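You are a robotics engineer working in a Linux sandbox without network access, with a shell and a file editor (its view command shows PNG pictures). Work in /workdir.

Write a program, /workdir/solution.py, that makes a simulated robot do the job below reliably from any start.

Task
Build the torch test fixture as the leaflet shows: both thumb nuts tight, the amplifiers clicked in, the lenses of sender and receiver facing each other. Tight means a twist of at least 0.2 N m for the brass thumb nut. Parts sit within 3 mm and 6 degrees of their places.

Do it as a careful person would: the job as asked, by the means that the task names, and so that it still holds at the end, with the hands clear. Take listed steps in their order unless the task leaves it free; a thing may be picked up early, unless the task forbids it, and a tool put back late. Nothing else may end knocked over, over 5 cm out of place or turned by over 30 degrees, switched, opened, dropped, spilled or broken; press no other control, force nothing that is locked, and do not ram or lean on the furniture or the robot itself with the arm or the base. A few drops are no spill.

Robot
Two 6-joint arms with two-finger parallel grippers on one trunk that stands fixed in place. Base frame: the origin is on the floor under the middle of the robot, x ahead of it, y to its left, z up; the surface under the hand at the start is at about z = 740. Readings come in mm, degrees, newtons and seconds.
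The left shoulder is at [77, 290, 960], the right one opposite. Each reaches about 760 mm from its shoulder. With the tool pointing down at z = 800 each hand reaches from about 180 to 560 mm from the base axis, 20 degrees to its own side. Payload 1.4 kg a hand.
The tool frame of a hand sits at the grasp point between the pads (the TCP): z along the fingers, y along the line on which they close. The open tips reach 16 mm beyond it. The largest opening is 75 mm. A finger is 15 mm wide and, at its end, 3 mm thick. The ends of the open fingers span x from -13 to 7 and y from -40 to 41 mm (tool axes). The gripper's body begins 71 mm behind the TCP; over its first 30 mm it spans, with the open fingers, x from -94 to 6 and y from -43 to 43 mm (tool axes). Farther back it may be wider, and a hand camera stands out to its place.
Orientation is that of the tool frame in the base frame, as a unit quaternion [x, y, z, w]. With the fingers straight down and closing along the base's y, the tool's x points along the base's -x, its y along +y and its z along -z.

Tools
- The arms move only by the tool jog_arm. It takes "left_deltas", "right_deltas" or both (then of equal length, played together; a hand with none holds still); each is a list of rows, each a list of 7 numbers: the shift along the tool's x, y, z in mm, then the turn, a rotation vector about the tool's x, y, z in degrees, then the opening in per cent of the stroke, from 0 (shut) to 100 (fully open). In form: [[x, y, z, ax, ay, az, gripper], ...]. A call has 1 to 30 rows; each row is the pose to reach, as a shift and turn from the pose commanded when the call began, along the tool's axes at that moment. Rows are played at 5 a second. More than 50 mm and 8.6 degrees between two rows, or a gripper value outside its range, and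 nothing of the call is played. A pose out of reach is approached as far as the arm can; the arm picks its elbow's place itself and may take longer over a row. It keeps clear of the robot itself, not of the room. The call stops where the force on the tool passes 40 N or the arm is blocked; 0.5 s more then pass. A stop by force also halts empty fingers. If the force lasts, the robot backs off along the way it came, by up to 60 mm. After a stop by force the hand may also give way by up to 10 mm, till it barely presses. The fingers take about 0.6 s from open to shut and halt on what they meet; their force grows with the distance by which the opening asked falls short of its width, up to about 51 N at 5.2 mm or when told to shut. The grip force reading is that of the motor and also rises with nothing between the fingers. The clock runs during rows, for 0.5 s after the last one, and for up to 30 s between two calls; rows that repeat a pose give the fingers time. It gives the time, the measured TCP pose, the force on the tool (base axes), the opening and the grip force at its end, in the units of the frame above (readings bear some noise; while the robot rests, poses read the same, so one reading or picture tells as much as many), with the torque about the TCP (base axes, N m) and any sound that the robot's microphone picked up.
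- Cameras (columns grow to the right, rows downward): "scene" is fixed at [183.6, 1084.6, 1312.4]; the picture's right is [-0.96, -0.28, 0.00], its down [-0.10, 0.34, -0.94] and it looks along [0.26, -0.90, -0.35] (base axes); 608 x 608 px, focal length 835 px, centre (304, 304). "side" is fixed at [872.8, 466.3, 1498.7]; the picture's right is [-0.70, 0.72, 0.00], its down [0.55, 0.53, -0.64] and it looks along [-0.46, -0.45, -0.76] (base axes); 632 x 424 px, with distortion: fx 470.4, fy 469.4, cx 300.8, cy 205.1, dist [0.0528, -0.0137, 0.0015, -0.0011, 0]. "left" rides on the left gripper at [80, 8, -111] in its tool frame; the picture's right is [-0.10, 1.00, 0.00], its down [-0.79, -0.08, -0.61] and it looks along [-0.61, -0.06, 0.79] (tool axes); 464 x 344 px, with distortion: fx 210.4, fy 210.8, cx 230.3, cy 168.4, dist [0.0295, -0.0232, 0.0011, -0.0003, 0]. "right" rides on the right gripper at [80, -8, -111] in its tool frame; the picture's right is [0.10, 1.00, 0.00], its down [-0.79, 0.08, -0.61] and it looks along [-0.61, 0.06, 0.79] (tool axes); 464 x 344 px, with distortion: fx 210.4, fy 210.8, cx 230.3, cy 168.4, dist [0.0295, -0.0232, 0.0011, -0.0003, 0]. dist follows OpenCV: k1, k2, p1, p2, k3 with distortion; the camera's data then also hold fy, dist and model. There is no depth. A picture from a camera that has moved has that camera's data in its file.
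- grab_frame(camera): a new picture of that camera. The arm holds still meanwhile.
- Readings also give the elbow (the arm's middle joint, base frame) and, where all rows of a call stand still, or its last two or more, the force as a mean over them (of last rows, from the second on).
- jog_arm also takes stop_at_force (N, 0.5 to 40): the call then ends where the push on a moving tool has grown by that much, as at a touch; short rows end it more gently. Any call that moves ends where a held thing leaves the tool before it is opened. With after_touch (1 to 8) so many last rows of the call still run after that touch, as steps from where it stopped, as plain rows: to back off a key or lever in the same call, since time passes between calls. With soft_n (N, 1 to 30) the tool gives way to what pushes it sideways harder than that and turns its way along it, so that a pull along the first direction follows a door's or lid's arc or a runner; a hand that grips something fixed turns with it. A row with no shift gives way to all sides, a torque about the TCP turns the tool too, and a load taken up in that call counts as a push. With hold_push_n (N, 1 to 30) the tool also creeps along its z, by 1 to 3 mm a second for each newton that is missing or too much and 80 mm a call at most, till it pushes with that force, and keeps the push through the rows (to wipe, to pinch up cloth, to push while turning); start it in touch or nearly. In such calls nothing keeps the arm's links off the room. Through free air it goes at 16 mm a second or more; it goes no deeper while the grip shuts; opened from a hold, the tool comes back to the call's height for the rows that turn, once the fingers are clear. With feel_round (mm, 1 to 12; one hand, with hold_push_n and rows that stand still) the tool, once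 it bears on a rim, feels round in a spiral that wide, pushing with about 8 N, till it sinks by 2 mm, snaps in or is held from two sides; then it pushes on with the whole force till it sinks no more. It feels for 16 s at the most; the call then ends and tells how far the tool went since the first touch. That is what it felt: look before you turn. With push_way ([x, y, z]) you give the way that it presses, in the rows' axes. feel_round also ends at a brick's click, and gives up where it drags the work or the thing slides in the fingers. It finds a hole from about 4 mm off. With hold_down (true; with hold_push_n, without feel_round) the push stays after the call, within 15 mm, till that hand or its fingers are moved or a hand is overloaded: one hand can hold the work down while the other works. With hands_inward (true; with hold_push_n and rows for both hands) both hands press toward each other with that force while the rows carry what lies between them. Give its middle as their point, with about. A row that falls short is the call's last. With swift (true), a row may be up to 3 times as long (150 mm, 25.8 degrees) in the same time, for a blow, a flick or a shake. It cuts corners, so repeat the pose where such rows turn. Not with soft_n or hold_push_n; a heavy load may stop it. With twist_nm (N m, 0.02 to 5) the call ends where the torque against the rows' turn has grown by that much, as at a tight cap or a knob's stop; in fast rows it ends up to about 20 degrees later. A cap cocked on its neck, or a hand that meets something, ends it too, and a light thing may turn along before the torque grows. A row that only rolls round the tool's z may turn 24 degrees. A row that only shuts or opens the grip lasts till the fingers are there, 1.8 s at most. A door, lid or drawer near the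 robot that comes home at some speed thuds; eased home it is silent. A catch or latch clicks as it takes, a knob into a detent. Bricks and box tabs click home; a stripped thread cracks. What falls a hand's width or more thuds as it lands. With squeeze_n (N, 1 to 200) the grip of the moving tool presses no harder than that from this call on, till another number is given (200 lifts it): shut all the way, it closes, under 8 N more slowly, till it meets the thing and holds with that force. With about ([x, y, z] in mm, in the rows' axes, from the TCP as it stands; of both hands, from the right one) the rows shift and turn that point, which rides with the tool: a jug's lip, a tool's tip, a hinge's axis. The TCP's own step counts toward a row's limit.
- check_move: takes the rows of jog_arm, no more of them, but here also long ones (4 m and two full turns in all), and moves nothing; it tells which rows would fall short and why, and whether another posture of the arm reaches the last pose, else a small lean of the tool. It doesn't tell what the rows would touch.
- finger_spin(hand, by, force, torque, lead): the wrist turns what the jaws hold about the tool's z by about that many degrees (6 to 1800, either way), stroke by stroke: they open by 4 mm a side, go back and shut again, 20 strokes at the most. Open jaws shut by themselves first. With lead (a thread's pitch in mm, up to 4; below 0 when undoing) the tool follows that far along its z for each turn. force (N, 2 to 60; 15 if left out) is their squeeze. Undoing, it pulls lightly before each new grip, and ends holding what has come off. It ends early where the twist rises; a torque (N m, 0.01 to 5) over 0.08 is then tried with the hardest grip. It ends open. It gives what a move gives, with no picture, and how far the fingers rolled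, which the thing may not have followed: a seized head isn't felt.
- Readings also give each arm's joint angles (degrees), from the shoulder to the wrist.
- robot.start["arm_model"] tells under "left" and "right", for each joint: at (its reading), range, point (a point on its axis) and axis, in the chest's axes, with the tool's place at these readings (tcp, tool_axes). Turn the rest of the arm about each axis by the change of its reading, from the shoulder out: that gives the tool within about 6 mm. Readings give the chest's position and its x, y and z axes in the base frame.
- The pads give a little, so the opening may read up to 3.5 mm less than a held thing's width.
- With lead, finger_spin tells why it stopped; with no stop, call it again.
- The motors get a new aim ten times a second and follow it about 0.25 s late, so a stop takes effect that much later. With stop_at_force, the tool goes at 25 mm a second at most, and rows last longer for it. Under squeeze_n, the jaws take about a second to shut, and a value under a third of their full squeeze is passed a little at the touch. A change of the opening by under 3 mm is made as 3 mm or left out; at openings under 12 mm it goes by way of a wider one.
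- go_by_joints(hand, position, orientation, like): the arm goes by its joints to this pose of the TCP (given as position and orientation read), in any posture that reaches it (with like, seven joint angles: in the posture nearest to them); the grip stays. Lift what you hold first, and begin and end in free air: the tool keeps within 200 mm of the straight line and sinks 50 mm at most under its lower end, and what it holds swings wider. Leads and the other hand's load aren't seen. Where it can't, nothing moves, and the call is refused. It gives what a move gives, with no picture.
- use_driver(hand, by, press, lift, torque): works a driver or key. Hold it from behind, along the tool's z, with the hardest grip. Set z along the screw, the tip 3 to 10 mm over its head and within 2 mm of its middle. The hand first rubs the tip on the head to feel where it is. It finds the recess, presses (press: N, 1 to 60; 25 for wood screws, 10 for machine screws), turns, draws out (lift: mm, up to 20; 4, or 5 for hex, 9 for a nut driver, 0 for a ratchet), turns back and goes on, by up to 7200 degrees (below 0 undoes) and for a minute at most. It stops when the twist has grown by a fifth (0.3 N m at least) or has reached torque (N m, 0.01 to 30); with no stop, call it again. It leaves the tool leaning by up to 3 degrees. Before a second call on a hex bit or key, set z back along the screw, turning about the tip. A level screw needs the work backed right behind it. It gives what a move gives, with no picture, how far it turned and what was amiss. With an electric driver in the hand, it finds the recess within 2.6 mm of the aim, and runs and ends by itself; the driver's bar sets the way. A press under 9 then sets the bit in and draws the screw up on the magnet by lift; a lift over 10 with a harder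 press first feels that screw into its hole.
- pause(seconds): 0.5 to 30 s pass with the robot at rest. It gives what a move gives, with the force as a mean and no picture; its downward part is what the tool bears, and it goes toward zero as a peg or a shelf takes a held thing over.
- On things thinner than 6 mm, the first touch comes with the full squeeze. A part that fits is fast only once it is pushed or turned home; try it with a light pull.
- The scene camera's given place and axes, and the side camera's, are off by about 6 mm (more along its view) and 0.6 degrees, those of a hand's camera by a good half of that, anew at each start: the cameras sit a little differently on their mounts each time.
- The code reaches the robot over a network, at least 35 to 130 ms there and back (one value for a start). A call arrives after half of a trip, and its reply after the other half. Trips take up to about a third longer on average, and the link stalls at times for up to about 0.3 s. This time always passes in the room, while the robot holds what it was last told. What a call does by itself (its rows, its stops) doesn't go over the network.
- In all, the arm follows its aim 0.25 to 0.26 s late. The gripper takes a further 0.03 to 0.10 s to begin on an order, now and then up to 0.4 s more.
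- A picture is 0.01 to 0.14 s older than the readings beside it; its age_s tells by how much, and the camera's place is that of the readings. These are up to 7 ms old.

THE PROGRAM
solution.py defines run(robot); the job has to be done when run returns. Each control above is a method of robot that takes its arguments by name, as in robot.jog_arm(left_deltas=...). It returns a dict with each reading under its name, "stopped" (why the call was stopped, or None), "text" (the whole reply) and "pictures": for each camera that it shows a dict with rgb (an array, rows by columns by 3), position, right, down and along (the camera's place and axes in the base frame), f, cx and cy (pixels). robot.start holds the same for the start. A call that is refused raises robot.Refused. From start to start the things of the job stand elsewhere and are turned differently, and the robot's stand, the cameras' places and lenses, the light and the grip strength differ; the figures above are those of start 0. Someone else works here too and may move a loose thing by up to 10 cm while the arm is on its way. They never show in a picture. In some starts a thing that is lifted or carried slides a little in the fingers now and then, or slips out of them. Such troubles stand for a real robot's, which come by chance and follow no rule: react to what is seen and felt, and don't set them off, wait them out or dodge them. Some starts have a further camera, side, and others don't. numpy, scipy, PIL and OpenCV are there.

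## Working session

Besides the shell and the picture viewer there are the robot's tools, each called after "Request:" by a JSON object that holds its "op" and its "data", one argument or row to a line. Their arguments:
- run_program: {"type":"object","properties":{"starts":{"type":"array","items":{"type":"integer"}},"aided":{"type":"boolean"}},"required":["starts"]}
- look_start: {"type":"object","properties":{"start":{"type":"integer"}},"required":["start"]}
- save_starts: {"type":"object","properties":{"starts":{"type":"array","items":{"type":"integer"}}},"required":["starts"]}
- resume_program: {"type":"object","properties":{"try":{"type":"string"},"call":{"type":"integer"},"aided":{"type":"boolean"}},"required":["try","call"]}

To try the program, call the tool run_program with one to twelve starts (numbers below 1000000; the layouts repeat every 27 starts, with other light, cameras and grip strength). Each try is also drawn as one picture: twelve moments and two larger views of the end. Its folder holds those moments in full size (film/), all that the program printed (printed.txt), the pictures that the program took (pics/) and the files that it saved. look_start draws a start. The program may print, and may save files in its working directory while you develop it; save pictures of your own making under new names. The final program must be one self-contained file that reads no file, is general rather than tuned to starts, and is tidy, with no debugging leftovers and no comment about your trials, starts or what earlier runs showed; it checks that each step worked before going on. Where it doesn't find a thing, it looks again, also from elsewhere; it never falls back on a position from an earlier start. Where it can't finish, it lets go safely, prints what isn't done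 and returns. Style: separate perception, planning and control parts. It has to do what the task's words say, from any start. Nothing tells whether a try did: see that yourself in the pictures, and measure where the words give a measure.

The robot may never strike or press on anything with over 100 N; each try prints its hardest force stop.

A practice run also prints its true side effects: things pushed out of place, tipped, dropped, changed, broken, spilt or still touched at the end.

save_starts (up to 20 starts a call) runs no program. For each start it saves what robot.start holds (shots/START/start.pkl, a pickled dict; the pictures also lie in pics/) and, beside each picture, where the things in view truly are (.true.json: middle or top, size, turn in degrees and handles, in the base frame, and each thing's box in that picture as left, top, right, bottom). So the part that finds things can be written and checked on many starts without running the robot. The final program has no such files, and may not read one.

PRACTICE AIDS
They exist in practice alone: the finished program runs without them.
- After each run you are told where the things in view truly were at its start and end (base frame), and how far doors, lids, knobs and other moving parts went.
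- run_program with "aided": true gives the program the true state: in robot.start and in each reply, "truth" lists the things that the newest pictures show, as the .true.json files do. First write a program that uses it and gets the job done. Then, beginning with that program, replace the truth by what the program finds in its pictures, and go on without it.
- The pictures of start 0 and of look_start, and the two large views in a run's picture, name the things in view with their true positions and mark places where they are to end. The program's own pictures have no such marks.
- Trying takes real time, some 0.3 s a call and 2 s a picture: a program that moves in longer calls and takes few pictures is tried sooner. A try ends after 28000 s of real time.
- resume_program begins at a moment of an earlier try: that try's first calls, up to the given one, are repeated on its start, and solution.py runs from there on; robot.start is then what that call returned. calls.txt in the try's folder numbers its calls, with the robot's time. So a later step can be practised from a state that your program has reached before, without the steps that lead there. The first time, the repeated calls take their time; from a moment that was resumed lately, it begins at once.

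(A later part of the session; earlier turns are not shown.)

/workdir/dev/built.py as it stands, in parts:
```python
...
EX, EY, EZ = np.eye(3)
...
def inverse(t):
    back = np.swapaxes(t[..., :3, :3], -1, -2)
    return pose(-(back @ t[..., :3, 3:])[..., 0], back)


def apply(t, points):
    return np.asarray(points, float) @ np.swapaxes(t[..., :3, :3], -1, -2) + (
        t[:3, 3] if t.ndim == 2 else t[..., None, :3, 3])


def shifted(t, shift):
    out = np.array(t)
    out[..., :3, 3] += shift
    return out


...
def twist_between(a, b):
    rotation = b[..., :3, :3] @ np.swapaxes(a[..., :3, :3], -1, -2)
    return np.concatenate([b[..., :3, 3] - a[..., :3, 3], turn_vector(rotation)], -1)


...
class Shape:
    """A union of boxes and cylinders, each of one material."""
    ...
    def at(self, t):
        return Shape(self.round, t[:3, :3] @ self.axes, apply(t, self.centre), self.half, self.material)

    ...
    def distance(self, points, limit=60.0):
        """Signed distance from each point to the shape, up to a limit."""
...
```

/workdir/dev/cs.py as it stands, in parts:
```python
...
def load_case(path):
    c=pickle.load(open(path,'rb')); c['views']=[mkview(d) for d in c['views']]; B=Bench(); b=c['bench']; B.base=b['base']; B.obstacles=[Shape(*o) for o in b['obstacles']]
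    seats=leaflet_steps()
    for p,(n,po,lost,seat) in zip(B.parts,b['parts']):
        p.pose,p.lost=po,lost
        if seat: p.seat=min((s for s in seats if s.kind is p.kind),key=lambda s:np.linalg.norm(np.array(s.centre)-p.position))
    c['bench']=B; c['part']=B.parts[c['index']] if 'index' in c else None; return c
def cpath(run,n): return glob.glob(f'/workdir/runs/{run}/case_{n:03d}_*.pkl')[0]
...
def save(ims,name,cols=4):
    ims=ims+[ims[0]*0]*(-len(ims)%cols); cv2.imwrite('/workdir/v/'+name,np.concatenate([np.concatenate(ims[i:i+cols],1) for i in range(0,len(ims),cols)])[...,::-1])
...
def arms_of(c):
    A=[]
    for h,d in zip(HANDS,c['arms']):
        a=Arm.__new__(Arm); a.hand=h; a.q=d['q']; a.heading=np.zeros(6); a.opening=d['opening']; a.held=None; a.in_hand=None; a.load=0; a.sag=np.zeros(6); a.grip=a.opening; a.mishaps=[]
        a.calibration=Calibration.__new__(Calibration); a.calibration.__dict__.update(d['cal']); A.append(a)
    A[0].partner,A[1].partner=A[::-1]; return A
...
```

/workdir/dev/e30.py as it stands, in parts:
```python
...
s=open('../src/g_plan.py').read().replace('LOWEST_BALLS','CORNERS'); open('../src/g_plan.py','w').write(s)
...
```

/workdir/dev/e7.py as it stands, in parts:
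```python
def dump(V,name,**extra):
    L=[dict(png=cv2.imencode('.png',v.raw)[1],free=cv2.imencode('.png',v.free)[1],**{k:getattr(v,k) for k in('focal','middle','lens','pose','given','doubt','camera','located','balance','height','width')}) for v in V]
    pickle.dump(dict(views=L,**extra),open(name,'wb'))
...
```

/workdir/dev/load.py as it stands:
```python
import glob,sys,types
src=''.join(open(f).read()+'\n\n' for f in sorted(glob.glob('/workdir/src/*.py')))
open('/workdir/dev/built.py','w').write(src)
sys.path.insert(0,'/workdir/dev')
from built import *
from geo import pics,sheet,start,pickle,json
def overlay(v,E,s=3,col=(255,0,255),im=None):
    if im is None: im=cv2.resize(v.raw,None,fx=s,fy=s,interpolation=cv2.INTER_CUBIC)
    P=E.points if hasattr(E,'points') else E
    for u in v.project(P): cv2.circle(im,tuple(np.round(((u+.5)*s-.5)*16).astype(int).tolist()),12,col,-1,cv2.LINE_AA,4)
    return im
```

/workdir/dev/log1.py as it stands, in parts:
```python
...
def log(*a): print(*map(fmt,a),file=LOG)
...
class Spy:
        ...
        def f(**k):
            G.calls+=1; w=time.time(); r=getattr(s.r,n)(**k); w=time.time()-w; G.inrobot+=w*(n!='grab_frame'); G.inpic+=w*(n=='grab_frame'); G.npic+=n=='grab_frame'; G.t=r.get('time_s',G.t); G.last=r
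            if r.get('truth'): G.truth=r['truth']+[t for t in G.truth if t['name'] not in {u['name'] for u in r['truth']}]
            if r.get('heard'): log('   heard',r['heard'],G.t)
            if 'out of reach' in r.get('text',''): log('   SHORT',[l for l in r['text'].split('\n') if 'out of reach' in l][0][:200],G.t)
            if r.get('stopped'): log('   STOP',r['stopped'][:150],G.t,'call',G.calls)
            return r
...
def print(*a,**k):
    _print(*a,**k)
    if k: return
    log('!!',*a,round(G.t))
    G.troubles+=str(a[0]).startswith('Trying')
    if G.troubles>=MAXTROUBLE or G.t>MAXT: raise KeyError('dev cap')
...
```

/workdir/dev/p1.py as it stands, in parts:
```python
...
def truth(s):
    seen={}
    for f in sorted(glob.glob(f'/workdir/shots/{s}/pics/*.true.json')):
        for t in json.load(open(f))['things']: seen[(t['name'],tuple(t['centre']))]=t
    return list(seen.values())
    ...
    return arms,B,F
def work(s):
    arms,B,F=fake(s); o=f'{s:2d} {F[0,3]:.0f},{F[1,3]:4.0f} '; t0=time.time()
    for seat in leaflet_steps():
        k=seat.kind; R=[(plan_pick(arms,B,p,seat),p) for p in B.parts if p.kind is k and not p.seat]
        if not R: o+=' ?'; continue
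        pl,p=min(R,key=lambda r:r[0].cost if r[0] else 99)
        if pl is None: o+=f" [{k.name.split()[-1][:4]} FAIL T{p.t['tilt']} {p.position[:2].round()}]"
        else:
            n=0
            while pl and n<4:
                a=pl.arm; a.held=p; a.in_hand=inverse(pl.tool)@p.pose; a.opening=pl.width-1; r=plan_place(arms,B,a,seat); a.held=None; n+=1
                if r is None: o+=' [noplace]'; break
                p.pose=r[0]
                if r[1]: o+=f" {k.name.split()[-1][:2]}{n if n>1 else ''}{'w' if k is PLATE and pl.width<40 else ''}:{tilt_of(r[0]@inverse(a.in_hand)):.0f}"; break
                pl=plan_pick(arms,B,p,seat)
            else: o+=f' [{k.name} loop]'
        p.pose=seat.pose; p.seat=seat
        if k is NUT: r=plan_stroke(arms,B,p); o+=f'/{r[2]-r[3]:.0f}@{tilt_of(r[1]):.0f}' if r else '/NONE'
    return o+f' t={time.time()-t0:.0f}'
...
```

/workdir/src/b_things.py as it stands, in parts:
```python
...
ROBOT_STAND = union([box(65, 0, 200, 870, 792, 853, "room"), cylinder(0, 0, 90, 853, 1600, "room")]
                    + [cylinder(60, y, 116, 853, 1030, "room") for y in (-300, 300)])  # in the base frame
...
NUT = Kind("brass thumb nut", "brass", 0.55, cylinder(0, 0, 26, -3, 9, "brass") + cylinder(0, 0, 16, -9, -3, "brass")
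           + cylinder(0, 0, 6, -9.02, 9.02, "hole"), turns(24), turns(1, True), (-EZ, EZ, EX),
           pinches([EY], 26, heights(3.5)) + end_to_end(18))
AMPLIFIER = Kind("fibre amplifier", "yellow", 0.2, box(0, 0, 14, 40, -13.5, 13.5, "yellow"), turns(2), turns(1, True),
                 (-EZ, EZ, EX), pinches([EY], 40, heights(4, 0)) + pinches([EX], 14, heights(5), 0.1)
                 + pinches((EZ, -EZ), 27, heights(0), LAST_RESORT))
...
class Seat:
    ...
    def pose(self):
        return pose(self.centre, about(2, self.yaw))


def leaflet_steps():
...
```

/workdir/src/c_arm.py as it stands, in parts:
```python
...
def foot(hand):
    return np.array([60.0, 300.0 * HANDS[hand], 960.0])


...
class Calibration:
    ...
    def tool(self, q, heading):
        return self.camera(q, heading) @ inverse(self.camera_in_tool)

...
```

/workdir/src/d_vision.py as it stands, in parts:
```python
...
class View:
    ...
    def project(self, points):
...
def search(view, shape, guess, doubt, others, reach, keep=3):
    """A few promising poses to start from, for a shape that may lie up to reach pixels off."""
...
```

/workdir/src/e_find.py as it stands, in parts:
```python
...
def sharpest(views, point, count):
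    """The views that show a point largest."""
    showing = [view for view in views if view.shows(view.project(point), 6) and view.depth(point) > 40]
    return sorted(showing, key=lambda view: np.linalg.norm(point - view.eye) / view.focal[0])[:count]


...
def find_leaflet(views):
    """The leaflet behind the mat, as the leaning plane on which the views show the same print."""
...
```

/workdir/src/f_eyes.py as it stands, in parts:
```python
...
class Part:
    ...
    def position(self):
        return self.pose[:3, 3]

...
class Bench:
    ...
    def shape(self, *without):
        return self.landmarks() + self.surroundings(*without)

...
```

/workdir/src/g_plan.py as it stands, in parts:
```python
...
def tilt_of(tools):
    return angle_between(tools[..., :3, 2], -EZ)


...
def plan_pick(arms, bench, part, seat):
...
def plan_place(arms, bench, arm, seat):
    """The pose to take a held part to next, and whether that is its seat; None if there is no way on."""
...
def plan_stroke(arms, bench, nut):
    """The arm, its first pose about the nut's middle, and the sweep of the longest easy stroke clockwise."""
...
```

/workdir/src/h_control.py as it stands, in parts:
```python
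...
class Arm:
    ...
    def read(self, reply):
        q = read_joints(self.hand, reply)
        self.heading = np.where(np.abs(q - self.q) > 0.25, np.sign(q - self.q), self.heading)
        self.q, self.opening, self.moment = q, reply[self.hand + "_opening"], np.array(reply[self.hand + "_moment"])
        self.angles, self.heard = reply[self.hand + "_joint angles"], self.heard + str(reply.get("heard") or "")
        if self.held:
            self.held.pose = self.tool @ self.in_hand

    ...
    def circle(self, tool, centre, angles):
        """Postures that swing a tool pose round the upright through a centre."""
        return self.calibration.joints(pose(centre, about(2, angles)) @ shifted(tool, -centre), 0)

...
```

```bash
cd /workdir && cat > dev/sv.py <<'EOF'
from cs import *
import p1
RUNS={int(f.split('start')[1])%27:f.split('/')[-1] for r in('020','025','026') for f in glob.glob(f'/workdir/runs/{r}_start*')}
def survey(l,run=None):
    c=load_case(cpath(run or RUNS[l],1)); T=p1.truth(l); pl=[t for t in T if t['name']=='nest plate'][0]['centre']
    c['truth'],c['F']=T,np.array([pl[0]+150,pl[1],0.]); c['bench'].obstacles[0]=ROBOT_STAND.at(c['arms'][0]['cal']['first_stand']@pose(-foot('left')))
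    lf=[l for l in open(f'/workdir/runs/{run or RUNS[l]}/log.txt') if l.startswith('leaflet')]
    import os; f=f'/workdir/dev/lf_{run or RUNS[l]}.pkl'
    if not os.path.exists(f): s=find_leaflet(c['views']); pickle.dump([getattr(s,k) for k in Shape.FIELDS],open(f,'wb'))
    c['bench'].obstacles.append(Shape(*pickle.load(open(f,'rb')))); return c
def crops(c,p,k=4,half=60,s=3):
    V=sharpest(c['views'],np.array(p,float),k); ims=[]
    for v in V+[V[0]]*(k-len(V)):
        u=v.project(p); x0,y0=np.clip(u-half,0,[v.width-2*half,v.height-2*half]).astype(int)
        im=cv2.resize(v.raw[y0:y0+2*half,x0:x0+2*half],None,fx=s,fy=s,interpolation=cv2.INTER_CUBIC); cv2.circle(im,tuple(((u-(x0,y0))*s).astype(int).tolist()),2,(255,0,255),-1); ims.append(im)
    return ims
if __name__=='__main__':
    c=survey(19); ims=crops(c,(-62,-345,752))+crops(c,(208,111,749))
    c=survey(23); ims+=crops(c,(-3,-365,762))+crops(c,(115,194,764))
    save(ims,'t7.png',4)
EOF
cd dev; export OMP_NUM_THREADS=1; python3 sv.py
```

```text
(no output)
```

View /workdir/v/t7.png

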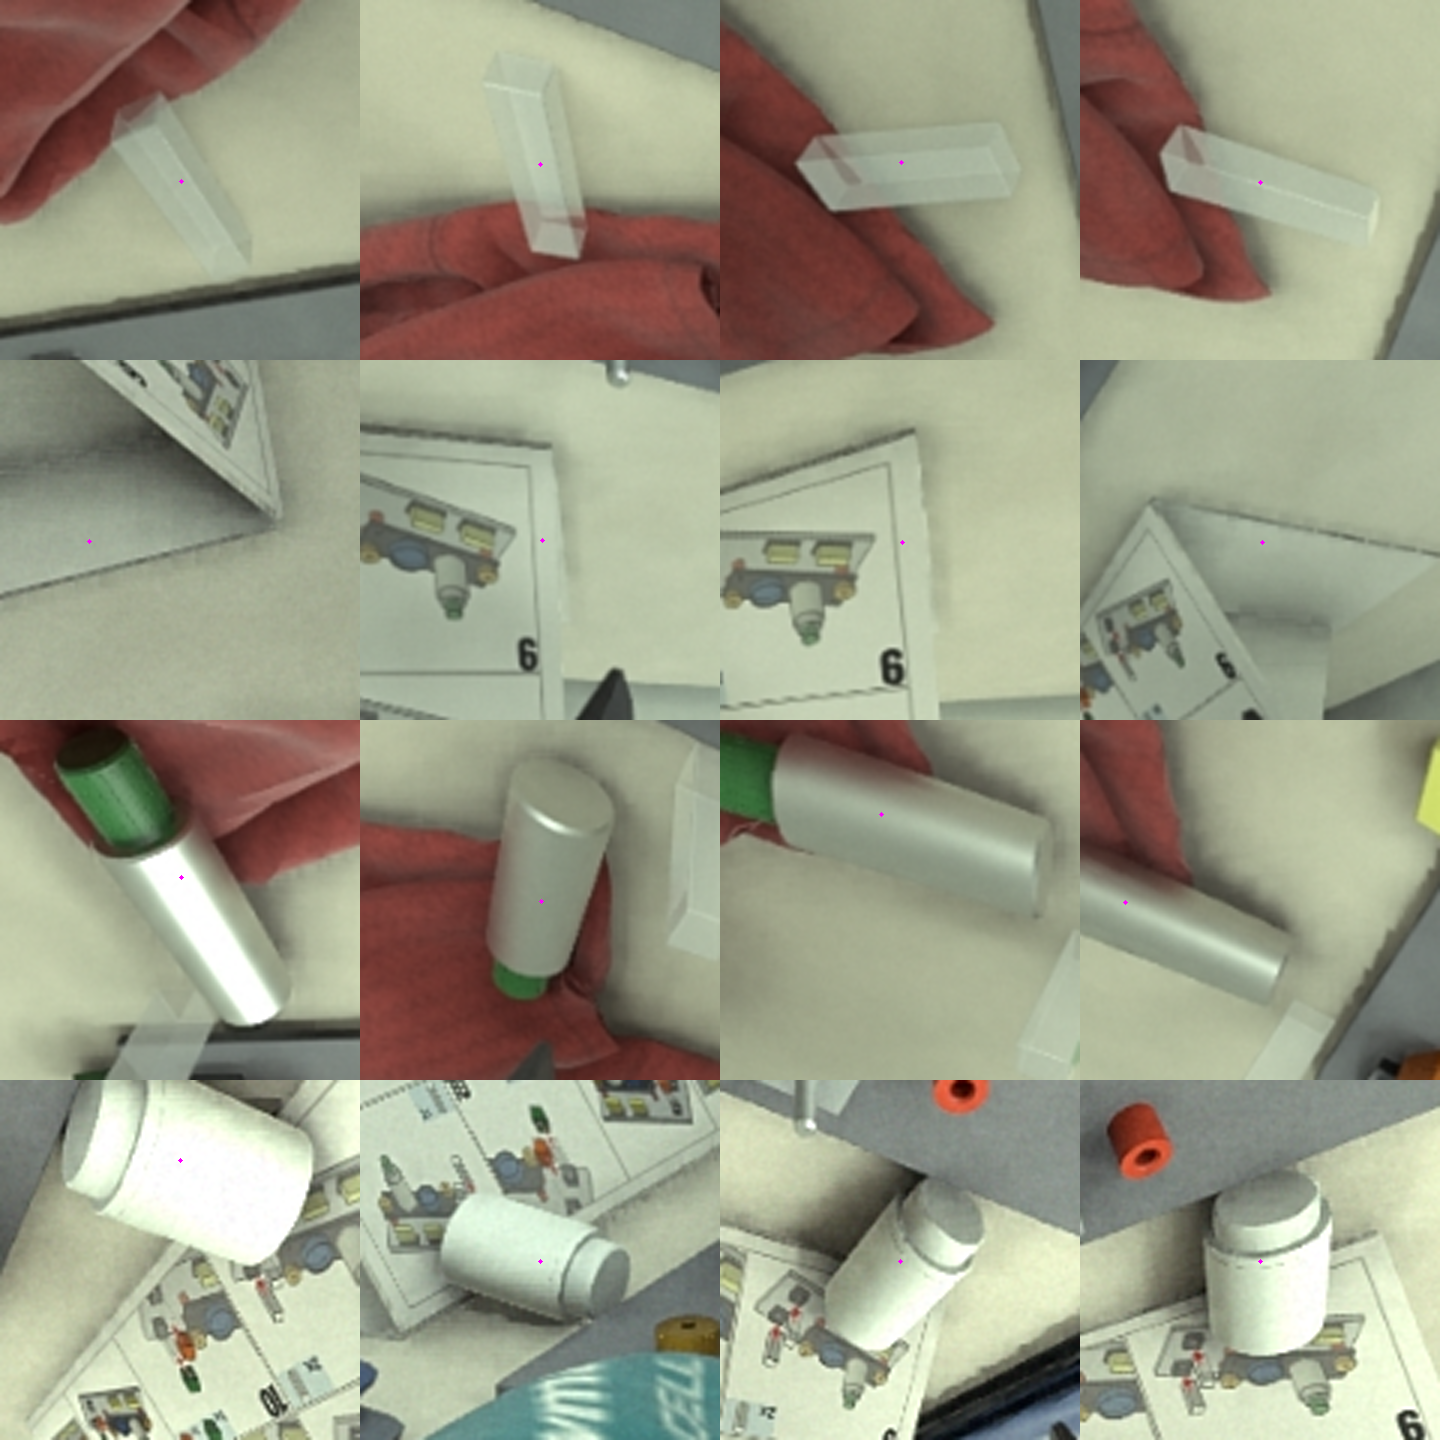

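```bash
cd /workdir/dev; export OMP_NUM_THREADS=1; cat > t8.py <<'EOF'
from sv import *
c=survey(7); ims=crops(c,(142,-58,777),half=80,s=2)
c=survey(8); ims+=crops(c,(144,-371,756),half=80,s=2)+crops(c,(130,-86,749),half=80,s=2)
save(ims,'t7.png',4)
for l in range(27):
    T=p1.truth(l); pl=[t for t in T if t['name']=='nest plate'][0]['centre']; F=np.array([pl[0]+150,pl[1],0.])
    print(l,F[:2],len(T),[(t['name'].split()[-1][:4],tuple((np.array(t['centre'])-F).astype(int).tolist()),t['tilt']) for t in T if (t['name'].split()[-1][:4] in('gaug','hold','post') and t['tilt']>5) or (t['tilt']%90>8 and t['tilt']%90<82 and 'ampl' not in t['name'] and 'buff' not in t['name']) or t['tilt']>100])
EOF
python3 t8.py
```

```text
0 [560. -40.] 16 [('post', (-103, -337, 749), 90), ('rece', (62, -317, 753), 67)]
1 [560. -90.] 16 [('post', (123, -204, 749), 90), ('send', (-205, -287, 757), 27), ('post', (129, -233, 749), 90), ('rece', (-215, 23, 757), 17)]
2 [460. -90.] 16 [('hold', (158, 257, 761), 90), ('rece', (-25, -303, 758), 20)]
3 [510. -40.] 16 []
4 [460. 110.] 16 []
5 [410.  10.] 16 [('nut', (122, 278, 749), 180)]
6 [410. 110.] 16 [('gaug', (126, -116, 756), 90), ('post', (137, 48, 749), 90)]
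7 [510. -90.] 16 [('gaug', (142, -58, 777), 60)]
8 [510.  10.] 16 [('gaug', (144, -371, 757), 90), ('post', (130, -86, 749), 90), ('ampl', (-212, 140, 752), 104)]
9 [510.  60.] 16 [('nut', (117, 54, 749), 180), ('ampl', (-216, -27, 751), 103)]
10 [560. -40.] 16 []
11 [460.  60.] 16 [('nest', (-211, -137, 758), 27), ('send', (102, -196, 753), 67), ('rece', (-217, -68, 757), 27)]
12 [560.  60.] 16 [('hold', (163, 180, 761), 90), ('send', (-219, -230, 756), 24), ('rece', (-26, -307, 757), 18), ('nut', (52, 298, 752), 51)]
13 [560. -40.] 16 [('post', (52, -328, 749), 90)]
14 [510. 110.] 16 [('hold', (146, 217, 761), 90), ('post', (-110, -332, 749), 90), ('rece', (-216, -9, 757), 22)]
15 [510.  10.] 16 [('hold', (153, 213, 761), 90), ('gaug', (-134, -358, 756), 90)]
16 [560. -40.] 16 [('ampl', (-209, -51, 752), 108)]
17 [560. -40.] 16 []
18 [560. 110.] 16 [('gaug', (-26, -356, 760), 86)]
19 [560. -90.] 16 [('nest', (-213, 193, 758), 23), ('post', (-62, -345, 752), 85), ('ampl', (97, -110, 751), 109)]
20 [460. 110.] 16 [('send', (108, 36, 753), 67)]
21 [510. 110.] 16 [('rece', (-31, -299, 759), 19)]
22 [460.  10.] 16 [('ampl', (-204, -266, 754), 104)]
23 [560. -40.] 16 [('hold', (115, 194, 764), 81), ('gaug', (-3, -365, 762), 82), ('rece', (97, -260, 753), 67)]
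24 [410.  60.] 16 [('send', (-225, -78, 753), 67)]
25 [460. -40.] 16 []
26 [610.  60.] 16 [('hold', (52, 345, 761), 90), ('nest', (-212, 231, 758), 24), ('send', (102, -243, 753), 67)]
```

View /workdir/v/t7.png

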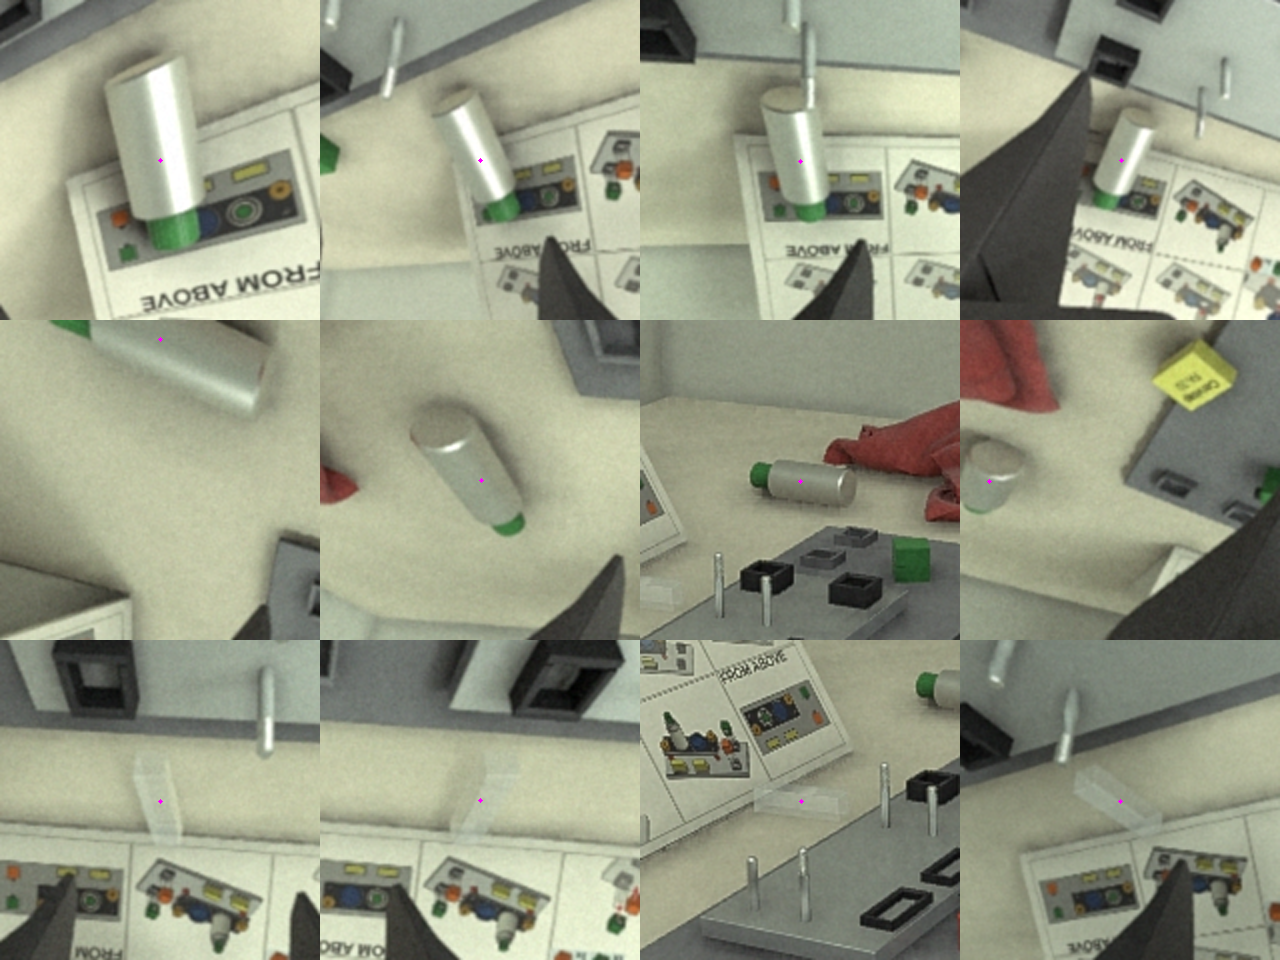

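```bash
cd /workdir/dev; export OMP_NUM_THREADS=1; cat > vj.py <<'EOF'
from sv import *
import time,os,sys
nm=lambda k:k.name.split()[-1][:4]
MANUAL={}
def stock(l):
    """bench after set-up with wrong or lost parts put at their true poses"""
    run=RUNS[l]; f=glob.glob(f'/workdir/runs/{run}/case_*_stock.pkl')
    if not f:
        n=int(re.search(r'#(\d+)',open(f'/workdir/runs/{run}/log.txt').read().split('SET UP')[1])[1]); f=[cpath(run,n)]
    c=load_case(f[0]); B=c['bench']; T=p1.truth(l); pl=[t for t in T if t['name']=='nest plate'][0]['centre']; F=np.array([pl[0]+150,pl[1],0.])
    B.obstacles[0]=ROBOT_STAND.at(c['arms'][0]['cal']['first_stand']@pose(-foot('left')))
    fake=p1.fake(l)[1].parts; used=set()
    for p in B.parts:
        m=[q for q in fake if q.kind is p.kind and not p.lost and np.linalg.norm(q.position-p.position)<9 and q not in used]
        p.ok=bool(m); used|=set(m[:1]); p.t=m[0].t if m else None
    for p in B.parts:
        if not p.ok:
            q=[q for q in fake if q.kind is p.kind and q not in used][0]; used.add(q); p.pose,p.lost,p.t=q.pose,False,q.t
            if (l,nm(p.kind)) in MANUAL: p.pose=pose(p.position,MANUAL[l,nm(p.kind)])
    return arms_of(c),B
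def why(arms,B,p,seat):
    def ok(parts,obst=None):
        C=copy.copy(B); C.parts=parts
        if obst is not None: C.obstacles=obst
        return plan_pick(arms,C,p,seat)
    if ok([q for q in B.parts if q.seat or q is p]): return 'loose'
    if ok([p]): return 'seated'
    if ok([p],B.obstacles[:1]): return 'leaflet'
    return 'stand' if ok([p],[]) else 'reach'
def work(l):
    arms,B=stock(l); o=f'{l:2d} '; t0=time.time()
    for seat in leaflet_steps():
        k=seat.kind; R=[(plan_pick(arms,B,p,seat),p) for p in B.parts if p.kind is k and not p.seat]
        pl,p=min(R,key=lambda r:r[0].cost if r[0] else 99)
        if pl is None: o+=f" [{nm(k)} FAIL {why(arms,B,p,seat)} T{p.t['tilt']} {p.position[:2].round()}{'' if p.ok else ' fake'}]"
        else:
            n=0; c0=pl.cost; w0=pl.width
            while pl and n<4:
                a=pl.arm; a.held=p; a.in_hand=inverse(pl.tool)@p.pose; a.opening=pl.width-1; r=plan_place(arms,B,a,seat); a.held=None; n+=1
                if r is None: o+=f' [{nm(k)} noplace]'; break
                p.pose=r[0]
                if r[1]: o+=f" {nm(k)[:2]}{n if n>1 else ''}{f'(c{c0:.0f}w{w0:.0f})' if c0>5.5 else ''}:{tilt_of(r[0]@inverse(a.in_hand)):.0f}"; break
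                pl=plan_pick(arms,B,p,seat)
            else: o+=f' [{nm(k)} loop]'
        p.pose=seat.pose; p.seat=seat
        if k is NUT: r=plan_stroke(arms,B,p); o+=f'/{r[2]:.0f}' if r else '/NONE'
    return o+f' t={time.time()-t0:.0f}'
if __name__=='__main__':
    import multiprocessing as mp
    print('\n'.join(mp.Pool(2).map(work,[int(a) for a in sys.argv[1:]] or range(27),1)))
EOF
sed -i "s/^def work(s):/def work_old(s):/" p1.py; time python3 vj.py
```

```text
 0  bu:25 bu:30 bu:25 bu:30 pl:35 nu:25/135 nu:60/75 [ampl FAIL loose T94 [-188. -302.]] [ampl FAIL reach T80 [-148. -300.]] ne:30 ho:30 ga:40 po:25 po:50 re3(c9w26):25 se2(c7w31):60 t=23
 1  bu:25 bu:35 bu:30 bu2:25 pl:45 nu:30/105 nu2(c7w26):25/120 [ampl FAIL reach T88 [-216. -205.]] [ampl FAIL reach T90 [  -6. -252.]] ne:30 ho:40 ga:35 po2:25 po:45 re:25 se:15 t=20
 2  bu:5 bu:20 bu:0 bu:5 pl:10 nu:20/195 nu2(c6w26):55/195 am2:0 [ampl FAIL loose T73 [-214. -185.]] ne:5 ho2(c6w42):60 ga:20 po:5 po:5 re:25 se:0 t=19
 3  bu:15 bu:20 bu:0 bu:35 pl:30 nu:15/195 nu:35/150 [ampl FAIL reach T90 [ -23. -266.]] [ampl FAIL reach T95 [-206. -232.]] ne:25 ho:25 ga:25 po:15 po:15 re:15 se:5 t=20
 4  bu:0 bu:45 bu2(c7w16):55 bu2(c8w16):40 pl:0 nu:0/195 nu:5/195 am2:0 [ampl FAIL reach T90 [-86. -52.]] ne:0 ho:0 ga:20 po:15 po:10 re:25 se2:15 t=43
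 5  bu:0 bu:0 bu:0 bu:5 pl:0 nu:25/195 [nut FAIL reach T180 [122. 279.]]/195 [ampl FAIL reach T90 [-88.  30.]] [ampl FAIL reach T90 [ -91. -125.]] ne:0 ho:0 ga:25 po:5 po:5 re:5 se:10 t=27
 6  bu:0 bu:0 bu:5 bu2(c6w16):55 pl:0 nu:0/195 nu2(c6w26):40/195 [ampl FAIL loose T90 [ -38. -255.]] [ampl FAIL reach T90 [  11. -220.]] ne:10 ho:0 ga2(c6w33):45 po:10 po2:55 re:35 se3(c6w25):0 t=39
 7  bu:0 bu:25 bu:25 bu:30 pl:20 nu:20/150 nu:5/195 am2:10 [ampl FAIL loose T76 [-210. -211.]] ne:15 ho:30 ga:30 po:10 po:5 re2:45 se:0 t=15
 8  bu:20 bu:15 bu:10 bu:30 pl:20 nu:10/195 nu:25/120 [ampl FAIL loose T90 [ -90. -290.]] [ampl FAIL reach T104 [-213.  140.]] ne:30 ho:20 ga2(c7w33):45 po:20 po2(c8w66):55 re:20 se2(c6w31):60 t=17
 9  bu:20 bu:10 bu:5 bu2(c7w16):55 pl:15 nu:5/195 [nut FAIL reach T180 [120.  56.]]/120 am2:10 [ampl FAIL reach T103 [-217.  -26.]] ne:20 ho:15 ga:40 po:25 po:15 re2:25 se:15 t=22
10  bu:30 bu:30 bu:20 bu2(c6w16):30 pl:35 nu:25/135 nu:45/105 [ampl FAIL reach T90 [ -96. -183.]] [ampl FAIL loose T79 [-186. -304.]] ne:35 ho:35 ga:40 po:25 po:15 re:30 se2:15 t=15
11  bu:0 bu:5 bu:5 bu:15 pl:0 nu:0/195 nu:10/180 [ampl FAIL loose T82 [-139. -303.]] [ampl FAIL reach T90 [  65. -278.]] ne:25 ho:5 ga:30 po:15 po:5 re:30 se2(c6w26):55 t=19
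12  bu:30 bu:25 bu:20 bu:35 pl:25 nu:20/150 nu2(c6w26):50/90 [ampl FAIL reach T90 [-92. -38.]] [ampl FAIL reach T90 [ -71. -256.]] ne:25 [hold FAIL leaflet T90 [166. 180.]] ga:30 po:35 po:35 re2:35 se:15 t=27
13  bu:30 bu:30 bu:35 bu3(c9w16):35 pl:40 nu:25/135 nu:30/105 [ampl FAIL reach T98 [-216. -233.]] [ampl FAIL reach T90 [-107. -287.]] ne:35 ho:35 ga:40 po:25 [post FAIL reach T90 [  53. -326.]] re:30 se:20 t=35
14  bu:15 bu:10 bu:5 bu:20 pl:5 nu:5/195 nu:20/135 [ampl FAIL reach T90 [ -66. -178.]] [ampl FAIL reach T90 [-188. -145.]] ne:15 ho2(c6w42):50 ga:25 po:30 po:60 re:30 se:20 t=22
15  bu:20 bu:15 bu:10 bu:30 pl:25 nu:10/195 nu:30/120 [ampl FAIL reach T90 [-123. -113.]] [ampl FAIL reach T90 [-175. -208.]] ne:30 ho2(c6w42):55 ga2(c6w33):45 po:20 po:5 re:20 se2:50 t=26
16  bu:25 bu:30 bu:25 bu:45 pl:35 nu:25/135 nu:30/105 am(c9w40):60 [ampl FAIL reach T108 [-209.  -51.]] ne:35 ho:35 ga:40 po:30 po:15 re:30 se:15 t=13
17  bu:25 bu:25 bu:20 bu2(c7w16):55 pl:40 nu:25/135 nu2(c7w26):60/105 [ampl FAIL reach T97 [ 94. 101.]] [ampl FAIL loose T76 [   7. -299.]] ne:30 ho:30 ga:40 po:25 po:15 re2(c6w31):30 se2(c7w26):45 t=23
18  bu:25 bu:20 bu:15 bu2(c6w16):30 pl:40 nu:15/165 nu:30/105 [ampl FAIL reach T90 [ -45. -203.]] [ampl FAIL reach T90 [ -59. -251.]] ne:25 ho:30 [gaug FAIL reach T86 [ -24. -357.]] po:40 po:30 re2:40 se:30 t=27
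19  bu:20 bu:35 bu:25 bu:45 pl:45 nu:30/120 nu:50/120 [ampl FAIL reach T109 [  98. -109.]] [ampl FAIL reach T90 [-186. -192.]] ne:25 ho:40 ga:35 po:30 po2(c7w66):55 re:25 se3(c8w26):15 t=26
20  bu:5 bu:5 bu:0 bu2(c7w16):55 pl:0 nu:0/195 nu2(c6w26):55/195 [ampl FAIL reach T90 [  82. -299.]] [ampl FAIL reach T90 [-179. -202.]] ne:0 ho:0 ga:15 po:20 po:10 re2:20 [send FAIL seated T67 [106.  37.]] t=41
21  bu:15 bu:10 bu:10 bu2(c6w16):40 pl:10 nu:5/195 nu:25/135 [ampl FAIL reach T90 [-164. -117.]] [ampl FAIL reach T90 [ -88. -171.]] ne:5 ho:15 ga:15 po:30 po:20 re:35 se2:55 t=30
22  bu:15 bu2(c6w16):40 bu2(c7w16):55 bu2(c7w16):55 pl:5 nu:5/195 nu:20/150 [ampl FAIL reach T99 [  95. -137.]] [ampl FAIL reach T104 [-205. -266.]] ne:15 ho:10 ga:30 po:15 po:5 re:10 se:0 t=47
23  bu:25 bu:30 bu:25 bu:50 pl:45 nu:25/105 nu:45/105 [ampl FAIL reach T100 [-208. -242.]] [ampl FAIL reach T90 [-137. -288.] fake] ne:35 ho:60 ga2(c8w33):60 po:30 po:15 re3(c9w26):30 se:20 t=25
24  bu:0 bu:5 bu:15 bu:0 pl:10 nu:0/195 nu2(c6w26):55/195 [ampl FAIL reach T93 [ -59. -297.]] [ampl FAIL reach T85 [-209. -143.]] ne:0 ho:0 ga:20 po:5 po:0 re:5 [send FAIL reach T67 [-224.  -80.]] t=36
25  bu:10 bu:10 bu:5 [buff FAIL loose T90 [-217.  172.]] pl:15 nu:5/195 nu:20/195 am2(c6w40):5 [ampl FAIL loose T90 [-88. 154.]] ne:15 ho:15 ga:25 po:10 po:10 re:5 se:60 t=19
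26  bu:35 bu:30 bu:25 bu:40 pl:30 nu:25/120 nu:40/75 am2(c7w40):20 [ampl FAIL reach T90 [-152. -176.]] ne:30 [hold FAIL reach T90 [ 54. 346.]] ga:50 po:45 po:55 re3(c9w26):45 [send FAIL reach T67 [ 102. -242.]] t=39
real	6m15.492s
user	11m38.335s
sys	0m10.394s
```

```bash
cd /workdir/dev; export OMP_NUM_THREADS=1; ls -t | head -20; cat > t9.py <<'EOF'
from cs import *
# for each last held-case before a peck: the finger points inside other things at the seat
pts=np.array([(x,y,z) for z in np.arange(-60,16.1,2) for x in np.arange(-96,7,2.) for y in (0.5,3,6,10,15,20)])
inside=(pts[:,0]>np.interp(pts[:,2],[-58,16],[-95,-8]))&(pts[:,1]<np.interp(pts[:,2],[-58,16],[23,3])); pts=pts[inside]
for f in sorted(glob.glob('/workdir/runs/01[6-9]_*/log.txt')+glob.glob('/workdir/runs/020_*/log.txt')):
    run=f.split('/')[-2]; last=None; L=open(f).read().split('\n'); res={}
    for l in L:
        m=re.match(r'  held#(\d+)',l)
        if m: last=int(m[1])
        m=re.match(r'  peck (\d) .* end \[(\S+) (\S+) (\S+)',l)
        if m: res.setdefault(last,[]).append('p'+m[4])
        m=re.match(r'  sink (\d) \[(\S+) (\S+) (\S+).* of (\S+)',l)
        if m: res.setdefault(last,[]).append(f'S{m[1]}:{m[4]}/{m[5]}')
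    for n,r in res.items():
        try: c=load_case(cpath(run,n))
        except Exception as e: continue
        p=c['part']; ih=c['result'] if c['result'] is not None else c['in_hand']; A=arms_of(c); a=min(A,key=lambda a:np.linalg.norm(a.tool[:3,3]-p.position)); B=c['bench']
        seat=min((s for s in leaflet_steps() if s.kind is p.kind),key=lambda s:np.linalg.norm(np.array(s.centre[:2])-p.position[:2]))
        now=a.tool@ih; home=min(B.base@seat.pose@p.kind.symmetries,key=lambda h:np.linalg.norm(twist_between(h,now)[3:])); tool=home@inverse(ih)
        if p.kind is NUT: tool=shifted(tool,6*EZ)
        P=np.r_[pts+(0,a.opening/2,0),(pts+(0,a.opening/2,0))*(1,-1,1)]; sc=B.shape(p); d=sc.distance(apply(tool,P),20.)
        if d.min()<1 or p.kind is AMPLIFIER:
            rise=next(h for h in np.arange(0,60,.5) if sc.distance(apply(shifted(tool,h*EZ),P),5.).min()>0); k=np.argmin(sc.distance(apply(shifted(tool,max(rise-.5,0)*EZ),P),5.))
            print(run,n,p.kind.name[-6:],seat.centre[1],'w%.0f'%a.opening,'min %.1f'%d.min(),'touch at depth %.1f'%(seat.travel-rise),P[k],apply(tool,P[k]),' '.join(r))
EOF
python3 t9.py 2>&1 | cut -c1-200
```

```text
built.py
p1.py
vj.py
lf_020_start89.pkl
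lf_020_start88.pkl
t8.py
lf_026_start131.pkl
lf_025_start127.pkl
sv.py
stk.py
cfg0.py
log1.py
e32.py
e31.py
e30.py
t7.py
pk.py
cm6.py
cm5.py
t6.py
Traceback (most recent call last):
  File "/workdir/dev/t9.py", line 17, in <module>
    p=c['part']; ih=c['result'] if c['result'] is not None else c['in_hand']; A=arms_of(c); a=min(A,key=lambda a:np.linalg.norm(a.tool[:3,3]-p.position)); B=c['bench']
                                                                                ~~~~~~~^^^
  File "/workdir/dev/cs.py", line 29, in arms_of
    for h,d in zip(HANDS,c['arms']):
                         ~^^^^^^^^
KeyError: 'arms'
```

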